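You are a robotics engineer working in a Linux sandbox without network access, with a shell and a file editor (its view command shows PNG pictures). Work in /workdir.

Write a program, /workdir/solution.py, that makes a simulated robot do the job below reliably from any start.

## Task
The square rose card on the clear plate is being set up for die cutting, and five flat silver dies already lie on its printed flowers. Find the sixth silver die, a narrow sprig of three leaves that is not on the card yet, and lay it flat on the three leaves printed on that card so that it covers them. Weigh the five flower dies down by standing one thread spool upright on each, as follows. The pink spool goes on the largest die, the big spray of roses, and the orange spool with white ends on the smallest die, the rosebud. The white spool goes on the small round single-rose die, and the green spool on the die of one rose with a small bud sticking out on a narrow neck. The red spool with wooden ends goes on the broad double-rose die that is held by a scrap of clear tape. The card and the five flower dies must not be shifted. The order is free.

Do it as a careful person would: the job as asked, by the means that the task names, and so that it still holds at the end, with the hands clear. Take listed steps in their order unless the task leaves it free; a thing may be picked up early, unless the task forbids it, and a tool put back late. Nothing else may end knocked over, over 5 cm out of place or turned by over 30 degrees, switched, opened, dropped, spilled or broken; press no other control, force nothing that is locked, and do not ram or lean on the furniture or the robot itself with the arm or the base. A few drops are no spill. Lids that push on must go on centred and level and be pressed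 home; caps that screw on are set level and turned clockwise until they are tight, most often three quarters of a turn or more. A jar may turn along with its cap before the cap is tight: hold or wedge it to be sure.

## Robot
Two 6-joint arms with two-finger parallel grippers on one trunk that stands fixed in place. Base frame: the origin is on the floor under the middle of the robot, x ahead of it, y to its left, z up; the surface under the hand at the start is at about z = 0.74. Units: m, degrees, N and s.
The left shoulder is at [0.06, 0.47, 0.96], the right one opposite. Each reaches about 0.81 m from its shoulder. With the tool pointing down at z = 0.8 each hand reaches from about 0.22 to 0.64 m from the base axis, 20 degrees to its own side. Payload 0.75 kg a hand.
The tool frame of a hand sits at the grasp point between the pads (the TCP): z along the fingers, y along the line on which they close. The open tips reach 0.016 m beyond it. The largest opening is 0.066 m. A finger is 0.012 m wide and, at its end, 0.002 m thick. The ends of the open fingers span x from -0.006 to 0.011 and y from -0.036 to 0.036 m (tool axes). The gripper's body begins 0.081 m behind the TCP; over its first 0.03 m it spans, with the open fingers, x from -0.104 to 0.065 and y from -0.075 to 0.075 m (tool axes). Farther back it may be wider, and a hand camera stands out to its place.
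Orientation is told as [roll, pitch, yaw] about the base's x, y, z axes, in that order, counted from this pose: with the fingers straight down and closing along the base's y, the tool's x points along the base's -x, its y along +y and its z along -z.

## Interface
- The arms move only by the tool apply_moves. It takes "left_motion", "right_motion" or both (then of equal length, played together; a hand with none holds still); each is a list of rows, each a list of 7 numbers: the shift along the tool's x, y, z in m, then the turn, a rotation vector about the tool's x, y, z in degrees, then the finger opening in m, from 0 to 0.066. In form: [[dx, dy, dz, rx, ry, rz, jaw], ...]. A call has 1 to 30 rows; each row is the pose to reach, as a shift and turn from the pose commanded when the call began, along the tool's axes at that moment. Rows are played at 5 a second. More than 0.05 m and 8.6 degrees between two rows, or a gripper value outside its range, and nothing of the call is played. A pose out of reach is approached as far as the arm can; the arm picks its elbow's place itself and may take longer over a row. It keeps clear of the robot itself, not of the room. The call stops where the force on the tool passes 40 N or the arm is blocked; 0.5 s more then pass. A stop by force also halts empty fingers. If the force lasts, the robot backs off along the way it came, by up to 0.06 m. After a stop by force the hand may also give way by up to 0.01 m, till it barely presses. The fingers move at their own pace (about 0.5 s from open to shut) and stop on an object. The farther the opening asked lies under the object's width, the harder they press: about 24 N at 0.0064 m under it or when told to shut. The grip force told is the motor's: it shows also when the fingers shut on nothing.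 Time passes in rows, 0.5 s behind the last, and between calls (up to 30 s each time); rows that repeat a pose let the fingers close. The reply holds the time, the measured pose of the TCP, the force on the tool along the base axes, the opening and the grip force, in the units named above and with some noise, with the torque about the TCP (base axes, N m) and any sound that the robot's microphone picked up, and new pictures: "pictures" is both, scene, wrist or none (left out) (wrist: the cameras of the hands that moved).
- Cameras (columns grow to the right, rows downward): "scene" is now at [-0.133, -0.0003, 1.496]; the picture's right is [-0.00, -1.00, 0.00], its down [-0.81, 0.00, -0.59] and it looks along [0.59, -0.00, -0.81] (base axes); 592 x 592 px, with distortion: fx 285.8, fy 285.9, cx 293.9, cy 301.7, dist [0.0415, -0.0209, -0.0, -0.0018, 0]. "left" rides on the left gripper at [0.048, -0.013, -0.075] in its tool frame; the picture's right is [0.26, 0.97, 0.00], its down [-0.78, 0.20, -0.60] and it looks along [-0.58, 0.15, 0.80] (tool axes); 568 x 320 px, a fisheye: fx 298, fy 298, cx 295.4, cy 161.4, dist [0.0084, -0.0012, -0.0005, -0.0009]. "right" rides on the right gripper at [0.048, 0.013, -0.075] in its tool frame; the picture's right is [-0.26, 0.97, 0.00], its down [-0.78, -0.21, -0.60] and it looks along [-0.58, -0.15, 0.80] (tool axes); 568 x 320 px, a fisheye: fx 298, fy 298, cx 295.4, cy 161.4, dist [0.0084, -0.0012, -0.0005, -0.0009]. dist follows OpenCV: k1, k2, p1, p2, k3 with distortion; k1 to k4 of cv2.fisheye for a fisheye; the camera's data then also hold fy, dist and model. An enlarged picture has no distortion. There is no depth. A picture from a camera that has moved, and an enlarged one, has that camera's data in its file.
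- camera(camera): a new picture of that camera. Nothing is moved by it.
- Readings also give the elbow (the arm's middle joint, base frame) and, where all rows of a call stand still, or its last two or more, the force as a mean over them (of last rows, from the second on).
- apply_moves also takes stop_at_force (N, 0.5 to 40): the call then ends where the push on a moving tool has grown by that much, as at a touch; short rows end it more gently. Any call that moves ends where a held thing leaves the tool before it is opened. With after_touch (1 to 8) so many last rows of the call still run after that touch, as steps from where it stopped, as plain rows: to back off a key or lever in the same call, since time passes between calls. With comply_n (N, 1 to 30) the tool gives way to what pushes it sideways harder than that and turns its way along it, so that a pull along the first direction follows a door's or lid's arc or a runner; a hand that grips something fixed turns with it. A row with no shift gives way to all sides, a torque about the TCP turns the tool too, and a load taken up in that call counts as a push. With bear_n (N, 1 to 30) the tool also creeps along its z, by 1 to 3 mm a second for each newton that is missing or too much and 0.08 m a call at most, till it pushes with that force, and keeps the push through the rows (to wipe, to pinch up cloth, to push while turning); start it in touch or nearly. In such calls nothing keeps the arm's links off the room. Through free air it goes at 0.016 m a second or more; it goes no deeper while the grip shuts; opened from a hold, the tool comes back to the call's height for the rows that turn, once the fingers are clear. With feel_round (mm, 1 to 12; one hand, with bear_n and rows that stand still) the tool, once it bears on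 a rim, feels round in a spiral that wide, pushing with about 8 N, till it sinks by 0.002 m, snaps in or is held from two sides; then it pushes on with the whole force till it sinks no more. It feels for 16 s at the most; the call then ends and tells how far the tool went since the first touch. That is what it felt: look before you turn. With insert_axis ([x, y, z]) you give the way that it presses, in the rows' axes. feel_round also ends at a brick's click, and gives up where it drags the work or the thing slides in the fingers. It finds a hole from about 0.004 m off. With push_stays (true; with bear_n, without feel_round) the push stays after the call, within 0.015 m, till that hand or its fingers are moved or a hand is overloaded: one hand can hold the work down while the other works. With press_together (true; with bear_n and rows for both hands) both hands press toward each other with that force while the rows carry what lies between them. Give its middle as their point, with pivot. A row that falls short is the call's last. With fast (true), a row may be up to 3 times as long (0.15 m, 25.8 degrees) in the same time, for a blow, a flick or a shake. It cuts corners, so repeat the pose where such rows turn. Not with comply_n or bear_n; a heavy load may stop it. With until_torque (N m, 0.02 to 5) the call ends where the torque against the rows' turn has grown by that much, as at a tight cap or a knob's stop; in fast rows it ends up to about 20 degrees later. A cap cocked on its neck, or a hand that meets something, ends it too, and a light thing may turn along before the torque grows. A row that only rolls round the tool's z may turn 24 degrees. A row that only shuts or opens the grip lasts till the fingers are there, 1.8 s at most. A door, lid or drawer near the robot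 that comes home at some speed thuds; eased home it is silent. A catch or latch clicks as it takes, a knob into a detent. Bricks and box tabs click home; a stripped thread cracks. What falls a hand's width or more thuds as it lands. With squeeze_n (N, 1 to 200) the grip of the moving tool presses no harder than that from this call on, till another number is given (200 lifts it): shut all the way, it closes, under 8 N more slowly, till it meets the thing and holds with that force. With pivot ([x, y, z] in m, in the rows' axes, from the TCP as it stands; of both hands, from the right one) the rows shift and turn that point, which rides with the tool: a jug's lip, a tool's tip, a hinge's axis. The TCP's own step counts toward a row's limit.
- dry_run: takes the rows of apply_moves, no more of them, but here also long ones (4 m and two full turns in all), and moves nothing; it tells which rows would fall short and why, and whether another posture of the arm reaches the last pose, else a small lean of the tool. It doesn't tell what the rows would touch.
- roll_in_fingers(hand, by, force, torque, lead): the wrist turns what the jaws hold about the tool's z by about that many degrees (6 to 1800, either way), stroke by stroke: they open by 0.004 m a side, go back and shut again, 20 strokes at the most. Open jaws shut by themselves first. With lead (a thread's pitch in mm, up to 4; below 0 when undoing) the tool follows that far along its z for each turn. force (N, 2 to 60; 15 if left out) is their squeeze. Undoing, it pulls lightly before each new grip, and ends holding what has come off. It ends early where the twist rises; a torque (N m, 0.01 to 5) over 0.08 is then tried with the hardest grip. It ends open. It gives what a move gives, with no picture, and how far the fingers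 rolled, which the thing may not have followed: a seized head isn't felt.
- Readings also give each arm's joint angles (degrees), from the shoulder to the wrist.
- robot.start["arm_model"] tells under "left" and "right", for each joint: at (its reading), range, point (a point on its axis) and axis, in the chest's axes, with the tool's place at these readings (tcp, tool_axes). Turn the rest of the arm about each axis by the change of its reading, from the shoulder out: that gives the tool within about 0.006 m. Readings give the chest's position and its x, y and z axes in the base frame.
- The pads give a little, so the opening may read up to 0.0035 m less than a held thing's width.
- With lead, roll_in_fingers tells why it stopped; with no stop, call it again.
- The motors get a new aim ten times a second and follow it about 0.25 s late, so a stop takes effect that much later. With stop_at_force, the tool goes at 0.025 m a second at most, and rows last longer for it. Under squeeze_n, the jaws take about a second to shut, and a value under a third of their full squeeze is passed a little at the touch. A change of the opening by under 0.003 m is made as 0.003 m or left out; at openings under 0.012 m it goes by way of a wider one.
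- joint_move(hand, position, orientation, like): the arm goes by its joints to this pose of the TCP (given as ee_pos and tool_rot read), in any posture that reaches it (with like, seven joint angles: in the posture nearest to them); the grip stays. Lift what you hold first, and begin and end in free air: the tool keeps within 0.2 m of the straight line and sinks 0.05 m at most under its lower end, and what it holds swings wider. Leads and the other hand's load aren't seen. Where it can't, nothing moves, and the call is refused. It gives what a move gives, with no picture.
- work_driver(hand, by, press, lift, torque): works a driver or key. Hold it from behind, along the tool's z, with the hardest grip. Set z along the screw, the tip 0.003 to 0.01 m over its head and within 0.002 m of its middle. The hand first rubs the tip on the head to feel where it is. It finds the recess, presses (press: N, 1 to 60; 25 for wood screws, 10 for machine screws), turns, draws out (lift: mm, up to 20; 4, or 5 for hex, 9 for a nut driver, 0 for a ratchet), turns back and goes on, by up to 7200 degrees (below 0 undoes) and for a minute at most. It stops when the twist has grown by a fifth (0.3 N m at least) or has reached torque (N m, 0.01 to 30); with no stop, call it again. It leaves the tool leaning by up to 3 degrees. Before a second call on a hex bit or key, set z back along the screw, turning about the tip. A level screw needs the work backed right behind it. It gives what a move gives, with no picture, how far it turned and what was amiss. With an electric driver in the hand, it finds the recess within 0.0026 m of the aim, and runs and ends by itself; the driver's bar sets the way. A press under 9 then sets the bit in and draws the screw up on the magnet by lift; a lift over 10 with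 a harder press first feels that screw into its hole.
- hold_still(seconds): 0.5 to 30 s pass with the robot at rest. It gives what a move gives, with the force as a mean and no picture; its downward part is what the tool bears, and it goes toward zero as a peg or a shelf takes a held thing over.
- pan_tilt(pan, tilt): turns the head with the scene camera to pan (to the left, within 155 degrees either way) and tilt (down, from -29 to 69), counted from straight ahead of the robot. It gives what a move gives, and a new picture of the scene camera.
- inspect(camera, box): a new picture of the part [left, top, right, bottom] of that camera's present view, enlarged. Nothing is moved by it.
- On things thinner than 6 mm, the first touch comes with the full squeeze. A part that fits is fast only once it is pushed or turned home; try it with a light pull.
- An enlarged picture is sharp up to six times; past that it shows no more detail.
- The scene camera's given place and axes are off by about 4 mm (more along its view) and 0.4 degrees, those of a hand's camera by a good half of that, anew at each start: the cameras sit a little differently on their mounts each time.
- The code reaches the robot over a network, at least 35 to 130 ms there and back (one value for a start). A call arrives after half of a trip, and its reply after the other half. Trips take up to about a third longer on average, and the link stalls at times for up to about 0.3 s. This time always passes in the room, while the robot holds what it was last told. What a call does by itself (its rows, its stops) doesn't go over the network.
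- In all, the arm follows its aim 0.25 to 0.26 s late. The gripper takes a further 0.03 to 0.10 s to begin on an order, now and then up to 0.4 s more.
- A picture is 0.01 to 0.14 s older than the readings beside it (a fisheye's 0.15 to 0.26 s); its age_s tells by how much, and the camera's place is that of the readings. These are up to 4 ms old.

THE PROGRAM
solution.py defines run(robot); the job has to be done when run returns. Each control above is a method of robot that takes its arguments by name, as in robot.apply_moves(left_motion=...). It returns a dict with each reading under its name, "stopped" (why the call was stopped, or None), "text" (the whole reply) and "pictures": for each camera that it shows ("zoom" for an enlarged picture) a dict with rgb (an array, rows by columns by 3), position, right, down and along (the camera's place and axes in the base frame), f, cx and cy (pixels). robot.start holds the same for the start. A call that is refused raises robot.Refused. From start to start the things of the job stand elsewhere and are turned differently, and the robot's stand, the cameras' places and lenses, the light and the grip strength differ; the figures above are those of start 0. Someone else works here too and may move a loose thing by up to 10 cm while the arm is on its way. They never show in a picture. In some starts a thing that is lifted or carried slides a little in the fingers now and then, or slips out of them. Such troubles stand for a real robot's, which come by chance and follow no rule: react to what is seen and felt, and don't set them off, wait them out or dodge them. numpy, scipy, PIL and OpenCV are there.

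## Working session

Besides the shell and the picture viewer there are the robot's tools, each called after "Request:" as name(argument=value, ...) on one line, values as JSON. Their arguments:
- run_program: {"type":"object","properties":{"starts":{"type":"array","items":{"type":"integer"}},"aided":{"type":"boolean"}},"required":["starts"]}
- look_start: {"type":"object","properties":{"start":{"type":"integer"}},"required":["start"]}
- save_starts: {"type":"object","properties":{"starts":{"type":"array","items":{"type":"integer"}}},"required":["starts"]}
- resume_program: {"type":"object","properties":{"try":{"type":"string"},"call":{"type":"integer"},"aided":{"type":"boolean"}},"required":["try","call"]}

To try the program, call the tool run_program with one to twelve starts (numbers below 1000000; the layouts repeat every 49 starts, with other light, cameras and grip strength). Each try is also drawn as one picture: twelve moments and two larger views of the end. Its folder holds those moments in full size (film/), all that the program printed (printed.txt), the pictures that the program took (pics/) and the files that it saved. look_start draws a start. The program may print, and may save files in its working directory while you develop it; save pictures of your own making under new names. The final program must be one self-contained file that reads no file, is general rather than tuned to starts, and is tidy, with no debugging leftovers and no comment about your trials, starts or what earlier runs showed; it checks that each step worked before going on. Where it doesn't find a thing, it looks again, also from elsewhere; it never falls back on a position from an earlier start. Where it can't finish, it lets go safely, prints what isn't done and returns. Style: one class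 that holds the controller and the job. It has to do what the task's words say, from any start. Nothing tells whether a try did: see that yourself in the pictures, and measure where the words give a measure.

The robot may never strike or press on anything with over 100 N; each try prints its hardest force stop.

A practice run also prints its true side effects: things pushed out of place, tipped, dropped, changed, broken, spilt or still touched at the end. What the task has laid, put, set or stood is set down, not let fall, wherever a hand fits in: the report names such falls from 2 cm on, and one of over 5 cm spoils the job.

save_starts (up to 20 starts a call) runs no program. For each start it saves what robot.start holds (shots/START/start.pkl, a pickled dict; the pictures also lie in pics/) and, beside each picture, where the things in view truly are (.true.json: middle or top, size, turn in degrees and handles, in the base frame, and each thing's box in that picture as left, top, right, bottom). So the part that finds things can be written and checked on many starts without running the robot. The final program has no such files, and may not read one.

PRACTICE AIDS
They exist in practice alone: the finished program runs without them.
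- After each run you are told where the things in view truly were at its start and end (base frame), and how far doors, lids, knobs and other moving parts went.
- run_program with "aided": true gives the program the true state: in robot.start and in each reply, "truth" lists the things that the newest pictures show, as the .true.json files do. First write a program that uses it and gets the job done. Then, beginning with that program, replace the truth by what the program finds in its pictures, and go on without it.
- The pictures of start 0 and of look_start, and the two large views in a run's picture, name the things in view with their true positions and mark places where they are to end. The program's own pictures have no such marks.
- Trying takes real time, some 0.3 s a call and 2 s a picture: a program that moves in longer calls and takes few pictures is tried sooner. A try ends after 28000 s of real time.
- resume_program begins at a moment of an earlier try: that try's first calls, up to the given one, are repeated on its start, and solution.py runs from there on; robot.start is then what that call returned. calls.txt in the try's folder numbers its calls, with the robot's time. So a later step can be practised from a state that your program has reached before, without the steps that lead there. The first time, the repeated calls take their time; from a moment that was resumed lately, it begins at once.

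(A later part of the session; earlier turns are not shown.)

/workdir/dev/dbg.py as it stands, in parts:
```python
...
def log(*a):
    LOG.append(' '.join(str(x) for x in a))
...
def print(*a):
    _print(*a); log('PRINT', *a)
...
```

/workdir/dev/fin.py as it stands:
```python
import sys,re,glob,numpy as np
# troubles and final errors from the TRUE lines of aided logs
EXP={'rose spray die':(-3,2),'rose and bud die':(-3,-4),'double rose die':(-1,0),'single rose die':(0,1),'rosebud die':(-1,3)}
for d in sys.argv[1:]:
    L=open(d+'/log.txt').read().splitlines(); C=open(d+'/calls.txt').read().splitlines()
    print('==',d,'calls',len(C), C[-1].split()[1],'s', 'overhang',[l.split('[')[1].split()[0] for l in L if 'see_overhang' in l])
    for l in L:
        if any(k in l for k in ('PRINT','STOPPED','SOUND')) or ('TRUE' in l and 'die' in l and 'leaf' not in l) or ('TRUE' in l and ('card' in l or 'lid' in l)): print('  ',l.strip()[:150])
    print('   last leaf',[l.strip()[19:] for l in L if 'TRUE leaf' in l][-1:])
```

Request:
run_program(starts=[101,102,103,104,105,106,107,108,109,110], aided=true)

```text
start 101: the program ran to its end; ended at 275 s after 198 calls; force stops 0; side effects: none; picture: runs/039_start101/film.png
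truly, at the start (base frame, m): leaf trio die middle [0.521, -0.201, 0.837], turned -90.0 degrees; leaves printed on the pink topper top [0.525, -0.006, 0.746], turned -92.0 degrees; thread spool middle [0.334, 0.269, 0.762], turned -31.0 degrees; rose spray die middle [0.47, 0.071, 0.746], turned -92.0 degrees; thread spool middle [0.316, -0.114, 0.762], turned -130.0 degrees; rose and bud die middle [0.444, 0.012, 0.746], turned -92.0 degrees; thread spool middle [0.334, 0.149, 0.762], turned 7.0 degrees; double rose die middle [0.528, 0.093, 0.746], turned -92.0 degrees; thread spool middle [0.452, 0.262, 0.762], turned 8.0 degrees; single rose die middle [0.54, 0.036, 0.746], turned -92.0 degrees; thread spool middle [0.308, 0.052, 0.762], turned 130.0 degrees; rosebud die middle [0.492, 0.002, 0.746], turned -92.0 degrees; bead jar lid middle [0.52, -0.2, 0.829], turned -90.0 degrees; lamp head middle [0.627, 0.213, 1.196], turned to -0.0 degrees (shut 0.0, open 60.0); bead jar middle [0.52, -0.2, 0.786], turned -90.0 degrees; brown non-stick liner middle [0.474, 0.084, 0.74], turned -90.0 degrees
truly, at the end (base frame, m): leaf trio die middle [0.525, -0.006, 0.746], turned -93.0 degrees; leaves printed on the pink topper top [0.525, -0.006, 0.746], turned -92.0 degrees; thread spool middle [0.467, 0.074, 0.768], turned -27.0 degrees; rose spray die middle [0.47, 0.071, 0.746], turned -92.0 degrees; thread spool middle [0.442, 0.009, 0.768], turned -173.0 degrees; rose and bud die middle [0.444, 0.012, 0.746], turned -92.0 degrees; thread spool middle [0.527, 0.092, 0.768], turned 29.0 degrees; double rose die middle [0.528, 0.093, 0.746], turned -92.0 degrees; thread spool middle [0.537, 0.041, 0.768], turned 23.0 degrees; single rose die middle [0.54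, 0.036, 0.746], turned -92.0 degrees; thread spool middle [0.492, 0.006, 0.768], turned 93.0 degrees; rosebud die middle [0.492, 0.002, 0.746], turned -92.0 degrees; frosted plastic shim middle [0.341, 0.474, 0.74], turned -52.0 degrees; bead jar lid middle [0.52, -0.2, 0.829], turned -90.0 degrees; bead jar middle [0.52, -0.2, 0.786], turned -90.0 degrees; clear grid ruler middle [0.585, 0.424, 0.741], turned 23.0 degrees
truly, parts that move: lamp head turns from 0 (shut) to 60 (open) degrees: -0 at the start, -0 to -0 on the way, -0 at the end; lamp switch turns from -9 (shut) to 9 (open) degrees: 9 at the start, 9 to 9 on the way, 9 at the end

start 102: the program ran to its end; ended at 322 s after 223 calls; force stops 0; side effects: none; picture: runs/039_start102/film.png
truly, at the start (base frame, m): leaf trio die middle [0.471, -0.301, 0.837], turned -90.0 degrees; leaves printed on the pink topper top [0.475, -0.106, 0.746], turned -92.0 degrees; thread spool middle [0.242, 0.082, 0.762], turned 159.0 degrees; rose spray die middle [0.42, -0.029, 0.746], turned -92.0 degrees; thread spool middle [0.276, -0.217, 0.762], turned 149.0 degrees; rose and bud die middle [0.394, -0.088, 0.746], turned -92.0 degrees; thread spool middle [0.27, 0.018, 0.762], turned -155.0 degrees; double rose die middle [0.478, -0.007, 0.746], turned -92.0 degrees; thread spool middle [0.38, 0.198, 0.762], turned -17.0 degrees; single rose die middle [0.49, -0.064, 0.746], turned -92.0 degrees; thread spool middle [0.263, -0.121, 0.762], turned 105.0 degrees; rosebud die middle [0.442, -0.098, 0.746], turned -92.0 degrees; bead jar lid middle [0.47, -0.3, 0.829], turned -90.0 degrees; brown non-stick liner middle [0.424, -0.016, 0.74], turned -90.0 degrees; bead jar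 middle [0.47, -0.3, 0.786], turned -90.0 degrees; scored cutting plate middle [0.418, -0.049, 0.744], turned -91.0 degrees
truly, at the end (base frame, m): leaf trio die middle [0.475, -0.105, 0.746], turned -92.0 degrees; leaves printed on the pink topper top [0.475, -0.106, 0.746], turned -92.0 degrees; thread spool middle [0.416, -0.027, 0.768], turned -103.0 degrees; rose spray die middle [0.42, -0.029, 0.746], turned -92.0 degrees; thread spool middle [0.393, -0.091, 0.768], turned 78.0 degrees; rose and bud die middle [0.394, -0.088, 0.746], turned -92.0 degrees; thread spool middle [0.475, -0.007, 0.768], turned -110.0 degrees; double rose die middle [0.478, -0.007, 0.746], turned -92.0 degrees; thread spool middle [0.49, -0.064, 0.768], turned -126.0 degrees; single rose die middle [0.49, -0.064, 0.746], turned -92.0 degrees; thread spool middle [0.442, -0.095, 0.768], turned 38.0 degrees; rosebud die middle [0.442, -0.098, 0.746], turned -92.0 degrees; bead jar lid middle [0.47, -0.3, 0.829], turned -90.0 degrees; frosted plastic shim middle [0.291, 0.374, 0.74], turned -52.0 degrees; bead jar middle [0.47, -0.3, 0.786], turned -90.0 degrees; clear grid ruler middle [0.535, 0.324, 0.741], turned 23.0 degrees
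truly, parts that move: lamp switch turns from -9 (shut) to 9 (open) degrees: 9 at the start, 9 to 9 on the way, 9 at the end
the white spool is not where it was seen

start 103: the program ran to its end; ended at 288 s after 197 calls; force stops 0; side effects: none; picture: runs/039_start103/film.png
truly, at the start (base frame, m): leaf trio die middle [0.521, -0.251, 0.837], turned -90.0 degrees; leaves printed on the pink topper top [0.525, -0.056, 0.746], turned -92.0 degrees; thread spool middle [0.296, 0.212, 0.762], turned -104.0 degrees; rose spray die middle [0.47, 0.021, 0.746], turned -92.0 degrees; thread spool middle [0.348, -0.177, 0.762], turned -91.0 degrees; rose and bud die middle [0.444, -0.038, 0.746], turned -92.0 degrees; thread spool middle [0.324, 0.148, 0.762], turned 138.0 degrees; double rose die middle [0.528, 0.043, 0.746], turned -92.0 degrees; thread spool middle [0.388, 0.229, 0.762], turned -52.0 degrees; single rose die middle [0.54, -0.014, 0.746], turned -92.0 degrees; thread spool middle [0.313, -0.041, 0.762], turned 102.0 degrees; rosebud die middle [0.492, -0.048, 0.746], turned -92.0 degrees; brown non-stick liner middle [0.474, 0.034, 0.74], turned -90.0 degrees; scored cutting plate middle [0.468, 0.001, 0.744], turned -91.0 degrees; pink rose topper card middle [0.489, 0.001, 0.746], turned -92.0 degrees; pink silicone mat middle [0.508, 0.012, 0.741], turned -90.0 degrees
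truly, at the end (base frame, m): leaf trio die middle [0.523, -0.057, 0.746], turned -92.0 degrees; leaves printed on the pink topper top [0.525, -0.056, 0.746], turned -92.0 degrees; thread spool middle [0.465, 0.022, 0.768], turned -45.0 degrees; rose spray die middle [0.47, 0.021, 0.746], turned -92.0 degrees; thread spool middle [0.442, -0.041, 0.768], turned -109.0 degrees; rose and bud die middle [0.444, -0.038, 0.746], turned -92.0 degrees; thread spool middle [0.528, 0.04, 0.768], turned -175.0 degrees; double rose die middle [0.528, 0.043, 0.746], turned -92.0 degrees; thread spool middle [0.537, -0.012, 0.768], turned 8.0 degrees; single rose die middle [0.54, -0.014, 0.746], turned -92.0 degrees; thread spool middle [0.491, -0.044, 0.768], turned 78.0 degrees; rosebud die middle [0.492, -0.047, 0.746], turned -92.0 degrees; frosted plastic shim middle [0.341, 0.424, 0.74], turned -52.0 degrees; bead jar lid middle [0.52, -0.25, 0.829], turned -90.0 degrees; bead jar middle [0.52, -0.25, 0.786], turned -90.0 degrees; clear grid ruler middle [0.585, 0.374, 0.741], turned 23.0 degrees
truly, parts that move: lamp switch turns from -9 (shut) to 9 (open) degrees: 9 at the start, 9 to 9 on the way, 9 at the end

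start 104: the program ran to its end; ended at 287 s after 195 calls; force stops 0; side effects: none; picture: runs/039_start104/film.png
truly, at the start (base frame, m): leaf trio die middle [0.521, -0.251, 0.837], turned -90.0 degrees; leaves printed on the pink topper top [0.525, -0.056, 0.746], turned -92.0 degrees; thread spool middle [0.322, 0.175, 0.762], turned -95.0 degrees; rose spray die middle [0.47, 0.021, 0.746], turned -92.0 degrees; thread spool middle [0.333, -0.134, 0.762], turned 92.0 degrees; rose and bud die middle [0.444, -0.038, 0.746], turned -92.0 degrees; thread spool middle [0.315, 0.113, 0.762], turned -155.0 degrees; double rose die middle [0.528, 0.043, 0.746], turned -92.0 degrees; thread spool middle [0.401, 0.232, 0.762], turned -82.0 degrees; single rose die middle [0.54, -0.014, 0.746], turned -92.0 degrees; thread spool middle [0.306, -0.06, 0.762], turned -43.0 degrees; rosebud die middle [0.492, -0.048, 0.746], turned -92.0 degrees; lamp head middle [0.627, 0.163, 1.196], turned to -0.0 degrees (shut 0.0, open 60.0); brown non-stick liner middle [0.474, 0.034, 0.74], turned -90.0 degrees; scored cutting plate middle [0.468, 0.001, 0.744], turned -91.0 degrees; pink rose topper card middle [0.489, 0.001, 0.746], turned -92.0 degrees
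truly, at the end (base frame, m): leaf trio die middle [0.525, -0.056, 0.746], turned -92.0 degrees; leaves printed on the pink topper top [0.525, -0.056, 0.746], turned -92.0 degrees; thread spool middle [0.467, 0.022, 0.768], turned -47.0 degrees; rose spray die middle [0.47, 0.021, 0.746], turned -92.0 degrees; thread spool middle [0.443, -0.043, 0.768], turned 69.0 degrees; rose and bud die middle [0.444, -0.038, 0.746], turned -92.0 degrees; thread spool middle [0.526, 0.042, 0.768], turned -112.0 degrees; double rose die middle [0.528, 0.043, 0.746], turned -92.0 degrees; thread spool middle [0.539, -0.013, 0.768], turned -23.0 degrees; single rose die middle [0.54, -0.014, 0.746], turned -92.0 degrees; thread spool middle [0.491, -0.043, 0.768], turned -90.0 degrees; rosebud die middle [0.492, -0.047, 0.746], turned -92.0 degrees; frosted plastic shim middle [0.341, 0.424, 0.74], turned -52.0 degrees; bead jar lid middle [0.52, -0.25, 0.829], turned -90.0 degrees; bead jar middle [0.52, -0.25, 0.786], turned -90.0 degrees; clear grid ruler middle [0.585, 0.374, 0.741], turned 23.0 degrees
truly, parts that move: lamp head turns from 0 (shut) to 60 (open) degrees: -0 at the start, -0 to -0 on the way, -0 at the end; lamp switch turns from -9 (shut) to 9 (open) degrees: 9 at the start, 9 to 9 on the way, 9 at the end

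start 105: the program ran to its end; ended at 264 s after 192 calls; force stops 0; side effects: none; picture: runs/039_start105/film.png
truly, at the start (base frame, m): leaf trio die middle [0.471, -0.251, 0.837], turned -90.0 degrees; leaves printed on the pink topper top [0.475, -0.056, 0.746], turned -92.0 degrees; thread spool middle [0.283, 0.24, 0.762], turned 115.0 degrees; rose spray die middle [0.42, 0.021, 0.746], turned -92.0 degrees; thread spool middle [0.277, -0.088, 0.762], turned 132.0 degrees; rose and bud die middle [0.394, -0.038, 0.746], turned -92.0 degrees; thread spool middle [0.283, 0.156, 0.762], turned -16.0 degrees; double rose die middle [0.478, 0.043, 0.746], turned -92.0 degrees; thread spool middle [0.344, 0.209, 0.762], turned -29.0 degrees; single rose die middle [0.49, -0.014, 0.746], turned -92.0 degrees; thread spool middle [0.275, -0.02, 0.762], turned -174.0 degrees; rosebud die middle [0.442, -0.048, 0.746], turned -92.0 degrees; lamp head middle [0.577, 0.163, 1.196], turned to -0.0 degrees (shut 0.0, open 60.0); brown non-stick liner middle [0.424, 0.034, 0.74], turned -90.0 degrees; scored cutting plate middle [0.418, 0.001, 0.744], turned -91.0 degrees; pink rose topper card middle [0.439, 0.001, 0.746], turned -92.0 degrees
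truly, at the end (base frame, m): leaf trio die middle [0.475, -0.056, 0.746], turned -93.0 degrees; thread spool middle [0.416, 0.023, 0.768], turned 178.0 degrees; rose spray die middle [0.42, 0.021, 0.746], turned -92.0 degrees; thread spool middle [0.393, -0.041, 0.768], turned 74.0 degrees; rose and bud die middle [0.394, -0.038, 0.746], turned -92.0 degrees; thread spool middle [0.477, 0.043, 0.768], turned 24.0 degrees; double rose die middle [0.478, 0.043, 0.746], turned -92.0 degrees; thread spool middle [0.489, -0.012, 0.768], turned -85.0 degrees; single rose die middle [0.49, -0.014, 0.746], turned -92.0 degrees; thread spool middle [0.442, -0.043, 0.768], turned 140.0 degrees; rosebud die middle [0.442, -0.047, 0.746], turned -92.0 degrees; bead jar lid middle [0.47, -0.25, 0.829], turned -90.0 degrees; frosted plastic shim middle [0.291, 0.424, 0.74], turned -52.0 degrees; bead jar middle [0.47, -0.25, 0.786], turned -90.0 degrees; clear grid ruler middle [0.535, 0.374, 0.741], turned 23.0 degrees; lamp switch middle [0.611, 0.258, 0.786], turned to 9.0 degrees (shut -9.0, open 9.0)
truly, parts that move: lamp head turns from 0 (shut) to 60 (open) degrees: -0 at the start, -0 to -0 on the way, -0 at the end; lamp switch turns from -9 (shut) to 9 (open) degrees: 9 at the start, 9 to 9 on the way, 9 at the end

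start 106: the program ran to its end; ended at 292 s after 196 calls; force stops 0; side effects: none; picture: runs/039_start106/film.png
truly, at the start (base frame, m): leaf trio die middle [0.571, -0.201, 0.837], turned -90.0 degrees; leaves printed on the pink topper top [0.575, -0.006, 0.746], turned -92.0 degrees; thread spool middle [0.364, 0.29, 0.762], turned 24.0 degrees; rose spray die middle [0.52, 0.071, 0.746], turned -92.0 degrees; thread spool middle [0.364, -0.053, 0.762], turned -93.0 degrees; rose and bud die middle [0.494, 0.012, 0.746], turned -92.0 degrees; thread spool middle [0.358, 0.125, 0.762], turned -124.0 degrees; double rose die middle [0.578, 0.093, 0.746], turned -92.0 degrees; thread spool middle [0.425, 0.296, 0.762], turned -142.0 degrees; single rose die middle [0.59, 0.036, 0.746], turned -92.0 degrees; thread spool middle [0.352, 0.052, 0.762], turned -78.0 degrees; rosebud die middle [0.542, 0.002, 0.746], turned -92.0 degrees; brown non-stick liner middle [0.524, 0.084, 0.74], turned -90.0 degrees; scored cutting plate middle [0.518, 0.051, 0.744], turned -91.0 degrees; pink rose topper card middle [0.539, 0.051, 0.746], turned -92.0 degrees; lamp head middle [0.677, 0.213, 1.196], turned to -0.0 degrees (shut 0.0, open 60.0)
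truly, at the end (base frame, m): leaf trio die middle [0.575, -0.005, 0.746], turned -93.0 degrees; thread spool middle [0.516, 0.074, 0.768], turned 74.0 degrees; rose spray die middle [0.52, 0.071, 0.746], turned -92.0 degrees; thread spool middle [0.491, 0.009, 0.768], turned -59.0 degrees; rose and bud die middle [0.494, 0.012, 0.746], turned -92.0 degrees; thread spool middle [0.575, 0.093, 0.768], turned -72.0 degrees; double rose die middle [0.578, 0.093, 0.746], turned -92.0 degrees; thread spool middle [0.589, 0.038, 0.768], turned -75.0 degrees; single rose die middle [0.59, 0.036, 0.746], turned -92.0 degrees; thread spool middle [0.542, 0.006, 0.768], turned -84.0 degrees; rosebud die middle [0.542, 0.002, 0.746], turned -92.0 degrees; frosted plastic shim middle [0.391, 0.474, 0.74], turned -52.0 degrees; bead jar lid middle [0.57, -0.2, 0.829], turned -90.0 degrees; bead jar middle [0.57, -0.2, 0.786], turned -90.0 degrees; clear grid ruler middle [0.635, 0.424, 0.741], turned 23.0 degrees; brown non-stick liner middle [0.524, 0.084, 0.74], turned -90.0 degrees
truly, parts that move: lamp head turns from 0 (shut) to 60 (open) degrees: -0 at the start, -0 to -0 on the way, -0 at the end; lamp switch turns from -9 (shut) to 9 (open) degrees: 9 at the start, 9 to 9 on the way, 9 at the end

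start 107: the program ran to its end; ended at 264 s after 192 calls; force stops 0; side effects: none; picture: runs/039_start107/film.png
truly, at the start (base frame, m): leaf trio die middle [0.521, -0.251, 0.837], turned -90.0 degrees; leaves printed on the pink topper top [0.525, -0.056, 0.746], turned -92.0 degrees; thread spool middle [0.309, 0.158, 0.762], turned -41.0 degrees; rose spray die middle [0.47, 0.021, 0.746], turned -92.0 degrees; thread spool middle [0.311, -0.162, 0.762], turned 130.0 degrees; rose and bud die middle [0.444, -0.038, 0.746], turned -92.0 degrees; thread spool middle [0.331, 0.089, 0.762], turned 56.0 degrees; double rose die middle [0.528, 0.043, 0.746], turned -92.0 degrees; thread spool middle [0.369, 0.201, 0.762], turned -88.0 degrees; single rose die middle [0.54, -0.014, 0.746], turned -92.0 degrees; thread spool middle [0.304, -0.014, 0.762], turned 78.0 degrees; rosebud die middle [0.492, -0.048, 0.746], turned -92.0 degrees; bead jar lid middle [0.52, -0.25, 0.829], turned -90.0 degrees; bead jar middle [0.52, -0.25, 0.786], turned -90.0 degrees; scored cutting plate middle [0.468, 0.001, 0.744], turned -91.0 degrees; pink rose topper card middle [0.489, 0.001, 0.746], turned -92.0 degrees
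truly, at the end (base frame, m): leaf trio die middle [0.524, -0.056, 0.746], turned -93.0 degrees; thread spool middle [0.467, 0.023, 0.768], turned 13.0 degrees; rose spray die middle [0.47, 0.021, 0.746], turned -92.0 degrees; thread spool middle [0.443, -0.042, 0.768], turned 88.0 degrees; rose and bud die middle [0.444, -0.038, 0.746], turned -92.0 degrees; thread spool middle [0.526, 0.042, 0.768], turned 80.0 degrees; double rose die middle [0.528, 0.043, 0.746], turned -92.0 degrees; thread spool middle [0.538, -0.013, 0.768], turned -21.0 degrees; single rose die middle [0.54, -0.014, 0.746], turned -92.0 degrees; thread spool middle [0.492, -0.045, 0.768], turned 36.0 degrees; rosebud die middle [0.492, -0.048, 0.746], turned -92.0 degrees; frosted plastic shim middle [0.341, 0.424, 0.74], turned -52.0 degrees; bead jar lid middle [0.52, -0.25, 0.829], turned -90.0 degrees; bead jar middle [0.52, -0.25, 0.786], turned -90.0 degrees; clear grid ruler middle [0.585, 0.374, 0.741], turned 23.0 degrees; lamp switch middle [0.661, 0.258, 0.786], turned to 9.0 degrees (shut -9.0, open 9.0)
truly, parts that move: lamp head turns from 0 (shut) to 60 (open) degrees: -0 at the start, -0 to -0 on the way, -0 at the end; lamp switch turns from -9 (shut) to 9 (open) degrees: 9 at the start, 9 to 9 on the way, 9 at the end

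start 108: the program ran to its end; ended at 283 s after 199 calls; force stops 0; side effects: none; picture: runs/039_start108/film.png
truly, at the start (base frame, m): leaf trio die middle [0.521, -0.251, 0.837], turned -90.0 degrees; leaves printed on the pink topper top [0.525, -0.056, 0.746], turned -92.0 degrees; thread spool middle [0.331, 0.206, 0.762], turned -131.0 degrees; rose spray die middle [0.47, 0.021, 0.746], turned -92.0 degrees; thread spool middle [0.3, -0.18, 0.762], turned -108.0 degrees; rose and bud die middle [0.444, -0.038, 0.746], turned -92.0 degrees; thread spool middle [0.297, 0.086, 0.762], turned -7.0 degrees; double rose die middle [0.528, 0.043, 0.746], turned -92.0 degrees; thread spool middle [0.388, 0.231, 0.762], turned -5.0 degrees; single rose die middle [0.54, -0.014, 0.746], turned -92.0 degrees; thread spool middle [0.317, -0.051, 0.762], turned -127.0 degrees; rosebud die middle [0.492, -0.048, 0.746], turned -92.0 degrees; bead jar lid middle [0.52, -0.25, 0.829], turned -90.0 degrees; bead jar middle [0.52, -0.25, 0.786], turned -90.0 degrees; brown non-stick liner middle [0.474, 0.034, 0.74], turned -90.0 degrees; scored cutting plate middle [0.468, 0.001, 0.744], turned -91.0 degrees
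truly, at the end (base frame, m): leaf trio die middle [0.523, -0.058, 0.746], turned -93.0 degrees; leaves printed on the pink topper top [0.525, -0.056, 0.746], turned -92.0 degrees; thread spool middle [0.465, 0.023, 0.768], turned -83.0 degrees; rose spray die middle [0.47, 0.021, 0.746], turned -92.0 degrees; thread spool middle [0.443, -0.041, 0.768], turned -160.0 degrees; rose and bud die middle [0.444, -0.038, 0.746], turned -92.0 degrees; thread spool middle [0.527, 0.044, 0.768], turned 40.0 degrees; double rose die middle [0.528, 0.043, 0.746], turned -92.0 degrees; thread spool middle [0.538, -0.013, 0.768], turned 27.0 degrees; single rose die middle [0.54, -0.014, 0.746], turned -92.0 degrees; thread spool middle [0.492, -0.044, 0.768], turned -151.0 degrees; rosebud die middle [0.492, -0.048, 0.746], turned -92.0 degrees; frosted plastic shim middle [0.341, 0.424, 0.74], turned -52.0 degrees; bead jar lid middle [0.52, -0.25, 0.829], turned -90.0 degrees; bead jar middle [0.52, -0.25, 0.786], turned -90.0 degrees; clear grid ruler middle [0.585, 0.374, 0.741], turned 23.0 degrees
truly, parts that move: lamp switch turns from -9 (shut) to 9 (open) degrees: 9 at the start, 9 to 9 on the way, 9 at the end
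the white spool is not where it was seen

start 109: the program ran to its end; ended at 274 s after 194 calls; force stops 0; side effects: none; picture: runs/039_start109/film.png
truly, at the start (base frame, m): leaf trio die middle [0.471, -0.201, 0.837], turned -90.0 degrees; leaves printed on the pink topper top [0.475, -0.006, 0.746], turned -92.0 degrees; thread spool middle [0.245, 0.265, 0.762], turned -38.0 degrees; rose spray die middle [0.42, 0.071, 0.746], turned -92.0 degrees; thread spool middle [0.262, -0.062, 0.762], turned -84.0 degrees; rose and bud die middle [0.394, 0.012, 0.746], turned -92.0 degrees; thread spool middle [0.247, 0.197, 0.762], turned 6.0 degrees; double rose die middle [0.478, 0.093, 0.746], turned -92.0 degrees; thread spool middle [0.317, 0.298, 0.762], turned 60.0 degrees; single rose die middle [0.49, 0.036, 0.746], turned -92.0 degrees; thread spool middle [0.256, 0.049, 0.762], turned 134.0 degrees; rosebud die middle [0.442, 0.002, 0.746], turned -92.0 degrees; lamp head middle [0.577, 0.213, 1.196], turned to -0.0 degrees (shut 0.0, open 60.0); bead jar lid middle [0.47, -0.2, 0.829], turned -90.0 degrees; lamp switch middle [0.611, 0.308, 0.786], turned to 9.0 degrees (shut -9.0, open 9.0); scored cutting plate middle [0.418, 0.051, 0.744], turned -91.0 degrees
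truly, at the end (base frame, m): leaf trio die middle [0.475, -0.006, 0.746], turned -92.0 degrees; thread spool middle [0.416, 0.074, 0.768], turned 72.0 degrees; rose spray die middle [0.42, 0.071, 0.746], turned -92.0 degrees; thread spool middle [0.393, 0.008, 0.768], turned -9.0 degrees; rose and bud die middle [0.394, 0.012, 0.746], turned -92.0 degrees; thread spool middle [0.477, 0.092, 0.768], turned 90.0 degrees; double rose die middle [0.478, 0.093, 0.746], turned -92.0 degrees; thread spool middle [0.49, 0.038, 0.768], turned -11.0 degrees; single rose die middle [0.49, 0.036, 0.746], turned -92.0 degrees; thread spool middle [0.439, 0.006, 0.768], turned 86.0 degrees; rosebud die middle [0.442, 0.002, 0.746], turned -92.0 degrees; frosted plastic shim middle [0.29, 0.474, 0.74], turned -52.0 degrees; bead jar lid middle [0.47, -0.2, 0.829], turned -90.0 degrees; bead jar middle [0.47, -0.2, 0.786], turned -90.0 degrees; clear grid ruler middle [0.535, 0.424, 0.741], turned 23.0 degrees; lamp head middle [0.577, 0.213, 1.196], turned to -0.0 degrees (shut 0.0, open 60.0)
truly, parts that move: lamp head turns from 0 (shut) to 60 (open) degrees: -0 at the start, -0 to -0 on the way, -0 at the end; lamp switch turns from -9 (shut) to 9 (open) degrees: 9 at the start, 9 to 9 on the way, 9 at the end

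start 110: the program ran to its end; ended at 278 s after 201 calls; force stops 0; side effects: none; picture: runs/039_start110/film.png
truly, at the start (base frame, m): leaf trio die middle [0.521, -0.251, 0.837], turned -90.0 degrees; leaves printed on the pink topper top [0.525, -0.056, 0.746], turned -92.0 degrees; thread spool middle [0.297, 0.15, 0.762], turned 50.0 degrees; rose spray die middle [0.47, 0.021, 0.746], turned -92.0 degrees; thread spool middle [0.301, -0.076, 0.762], turned 80.0 degrees; rose and bud die middle [0.444, -0.038, 0.746], turned -92.0 degrees; thread spool middle [0.333, 0.064, 0.762], turned -9.0 degrees; double rose die middle [0.528, 0.043, 0.746], turned -92.0 degrees; thread spool middle [0.387, 0.22, 0.762], turned -134.0 degrees; single rose die middle [0.54, -0.014, 0.746], turned -92.0 degrees; thread spool middle [0.327, -0.008, 0.762], turned 56.0 degrees; rosebud die middle [0.492, -0.048, 0.746], turned -92.0 degrees; lamp head middle [0.627, 0.163, 1.196], turned to -0.0 degrees (shut 0.0, open 60.0); brown non-stick liner middle [0.474, 0.034, 0.74], turned -90.0 degrees; scored cutting plate middle [0.468, 0.001, 0.744], turned -91.0 degrees; pink rose topper card middle [0.489, 0.001, 0.746], turned -92.0 degrees
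truly, at the end (base frame, m): leaf trio die middle [0.526, -0.056, 0.746], turned -93.0 degrees; leaves printed on the pink topper top [0.525, -0.056, 0.746], turned -92.0 degrees; thread spool middle [0.466, 0.023, 0.768], turned 96.0 degrees; rose spray die middle [0.47, 0.021, 0.746], turned -92.0 degrees; thread spool middle [0.442, -0.041, 0.768], turned 30.0 degrees; rose and bud die middle [0.444, -0.038, 0.746], turned -92.0 degrees; thread spool middle [0.526, 0.046, 0.768], turned 15.0 degrees; double rose die middle [0.528, 0.043, 0.746], turned -92.0 degrees; thread spool middle [0.54, -0.012, 0.768], turned -81.0 degrees; single rose die middle [0.54, -0.014, 0.746], turned -92.0 degrees; thread spool middle [0.491, -0.045, 0.768], turned 31.0 degrees; rosebud die middle [0.492, -0.048, 0.746], turned -92.0 degrees; frosted plastic shim middle [0.341, 0.424, 0.74], turned -52.0 degrees; bead jar lid middle [0.52, -0.25, 0.829], turned -90.0 degrees; bead jar middle [0.52, -0.25, 0.786], turned -90.0 degrees; clear grid ruler middle [0.585, 0.374, 0.741], turned 23.0 degrees
truly, parts that move: lamp head turns from 0 (shut) to 60 (open) degrees: -0 at the start, -0 to -0 on the way, -0 at the end; lamp switch turns from -9 (shut) to 9 (open) degrees: 9 at the start, 9 to 9 on the way, 9 at the end
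```

```bash
cd /workdir && python3 dev/fin.py runs/039_* | cut -c1-120; cat > dev/slide.py <<'E'
import sys,re,numpy as np
for d in sys.argv[1:]:
    L=open(d+'/log.txt').read().splitlines(); groups=[[]]
    for l in L:
        if l.strip().startswith('release'): groups.append([])
        if 'see_held' in l:
            a=re.findall(r'\[([^\]]*)\]',l); groups[-1].append(np.array((a[0]+' '+a[1]).split(),float))
    print(d, ' '.join('%.1f/%.0f'%(np.linalg.norm(np.ptp(np.array(g)[:,:3],axis=0)),np.linalg.norm(np.ptp(np.array(g)[:,3:],axis=0))) for g in groups if g))
E
python3 dev/slide.py runs/039_* runs/036_*; cat runs/039_start101/printed.txt; ls runs/039_start101
```

```text
== runs/039_start101 calls 198 275.0 s overhang ['-0.4', '10.7']
   last leaf ['(0.525, -0.006, 0.746, -93.0, 0)']
== runs/039_start102 calls 223 322.4 s overhang ['-0.4', '10.1']
   PRINT the white spool is not where it was seen
   last leaf ['(0.475, -0.105, 0.746, -92.0, 0)']
== runs/039_start103 calls 197 287.6 s overhang ['-0.1', '10.6']
   TRUE rosebud die (0.492, -0.047, 0.746, -92.0, 0)
   last leaf ['(0.523, -0.057, 0.746, -92.0, 0)']
== runs/039_start104 calls 195 286.8 s overhang ['-0.5', '10.2']
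   TRUE rosebud die (0.492, -0.047, 0.746, -92.0, 0)
   last leaf ['(0.525, -0.056, 0.746, -92.0, 0)']
== runs/039_start105 calls 192 264.3 s overhang ['-0.5', '10.5']
   TRUE rosebud die (0.442, -0.047, 0.746, -92.0, 0)
   last leaf ['(0.475, -0.056, 0.746, -93.0, 0)']
== runs/039_start106 calls 196 291.5 s overhang ['-0.', '10.3']
   last leaf ['(0.575, -0.005, 0.746, -93.0, 0)']
== runs/039_start107 calls 192 264.3 s overhang ['-0.2', '10.7']
   last leaf ['(0.524, -0.056, 0.746, -93.0, 0)']
== runs/039_start108 calls 199 282.6 s overhang ['-0.4', '11.1']
   PRINT the white spool is not where it was seen
   last leaf ['(0.523, -0.058, 0.746, -93.0, 0)']
== runs/039_start109 calls 194 273.8 s overhang ['-0.', '10.']
   last leaf ['(0.475, -0.006, 0.746, -92.0, 0)']
== runs/039_start110 calls 201 277.6 s overhang ['-0.4', '10.9']
   last leaf ['(0.526, -0.056, 0.746, -93.0, 0)']
runs/039_start101 2.9/2 2.9/5 0.4/0 0.1/0 3.0/4 0.2/1
runs/039_start102 0.7/1 0.2/0 0.2/0 1.7/3 0.2/0 0.9/3 0.2/0
runs/039_start103 3.2/3 0.3/0 0.4/0 0.2/0 0.2/0 0.1/0
runs/039_start104 0.7/1 0.3/0 0.3/0 2.4/3 3.9/4 0.2/0
runs/039_start105 1.7/1 0.2/0 0.5/0 0.2/0 0.2/1 0.2/0
runs/039_start106 1.1/1 0.2/0 0.1/0 0.3/0 0.1/0 0.3/1
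runs/039_start107 1.8/1 0.3/0 0.5/0 0.1/0 0.2/0 0.2/0
runs/039_start108 1.5/1 0.5/1 0.2/0 0.5/1 0.3/1 0.2/0
runs/039_start109 1.1/1 0.3/0 0.1/0 0.2/0 0.1/0 0.3/0
runs/039_start110 1.6/1 0.5/1 0.4/0 0.1/0 0.2/0 0.2/0
runs/036_start10 1.3/1 0.1/0 0.3/0 0.2/0 0.3/0 1.2/4
runs/036_start11 0.7/2 0.0/0 0.3/0 0.2/0 7.6/8 2.1/2
runs/036_start15 1.2/1 0.0/0 0.2/0 0.5/1 0.2/0 0.2/0 0.1/0
runs/036_start21 0.4/2 0.8/1 0.3/1 0.2/0 0.3/0 0.1/0
runs/036_start6 1.7/2 0.5/0 1.9/2 0.4/0 0.2/1 4.0/4
runs/036_start9 0.2/0 0.2/0 0.1/0 0.2/0 0.2/0
calls.txt
film
film.png
log.txt
pics
printed.txt
shots.pkl
solution.py
```

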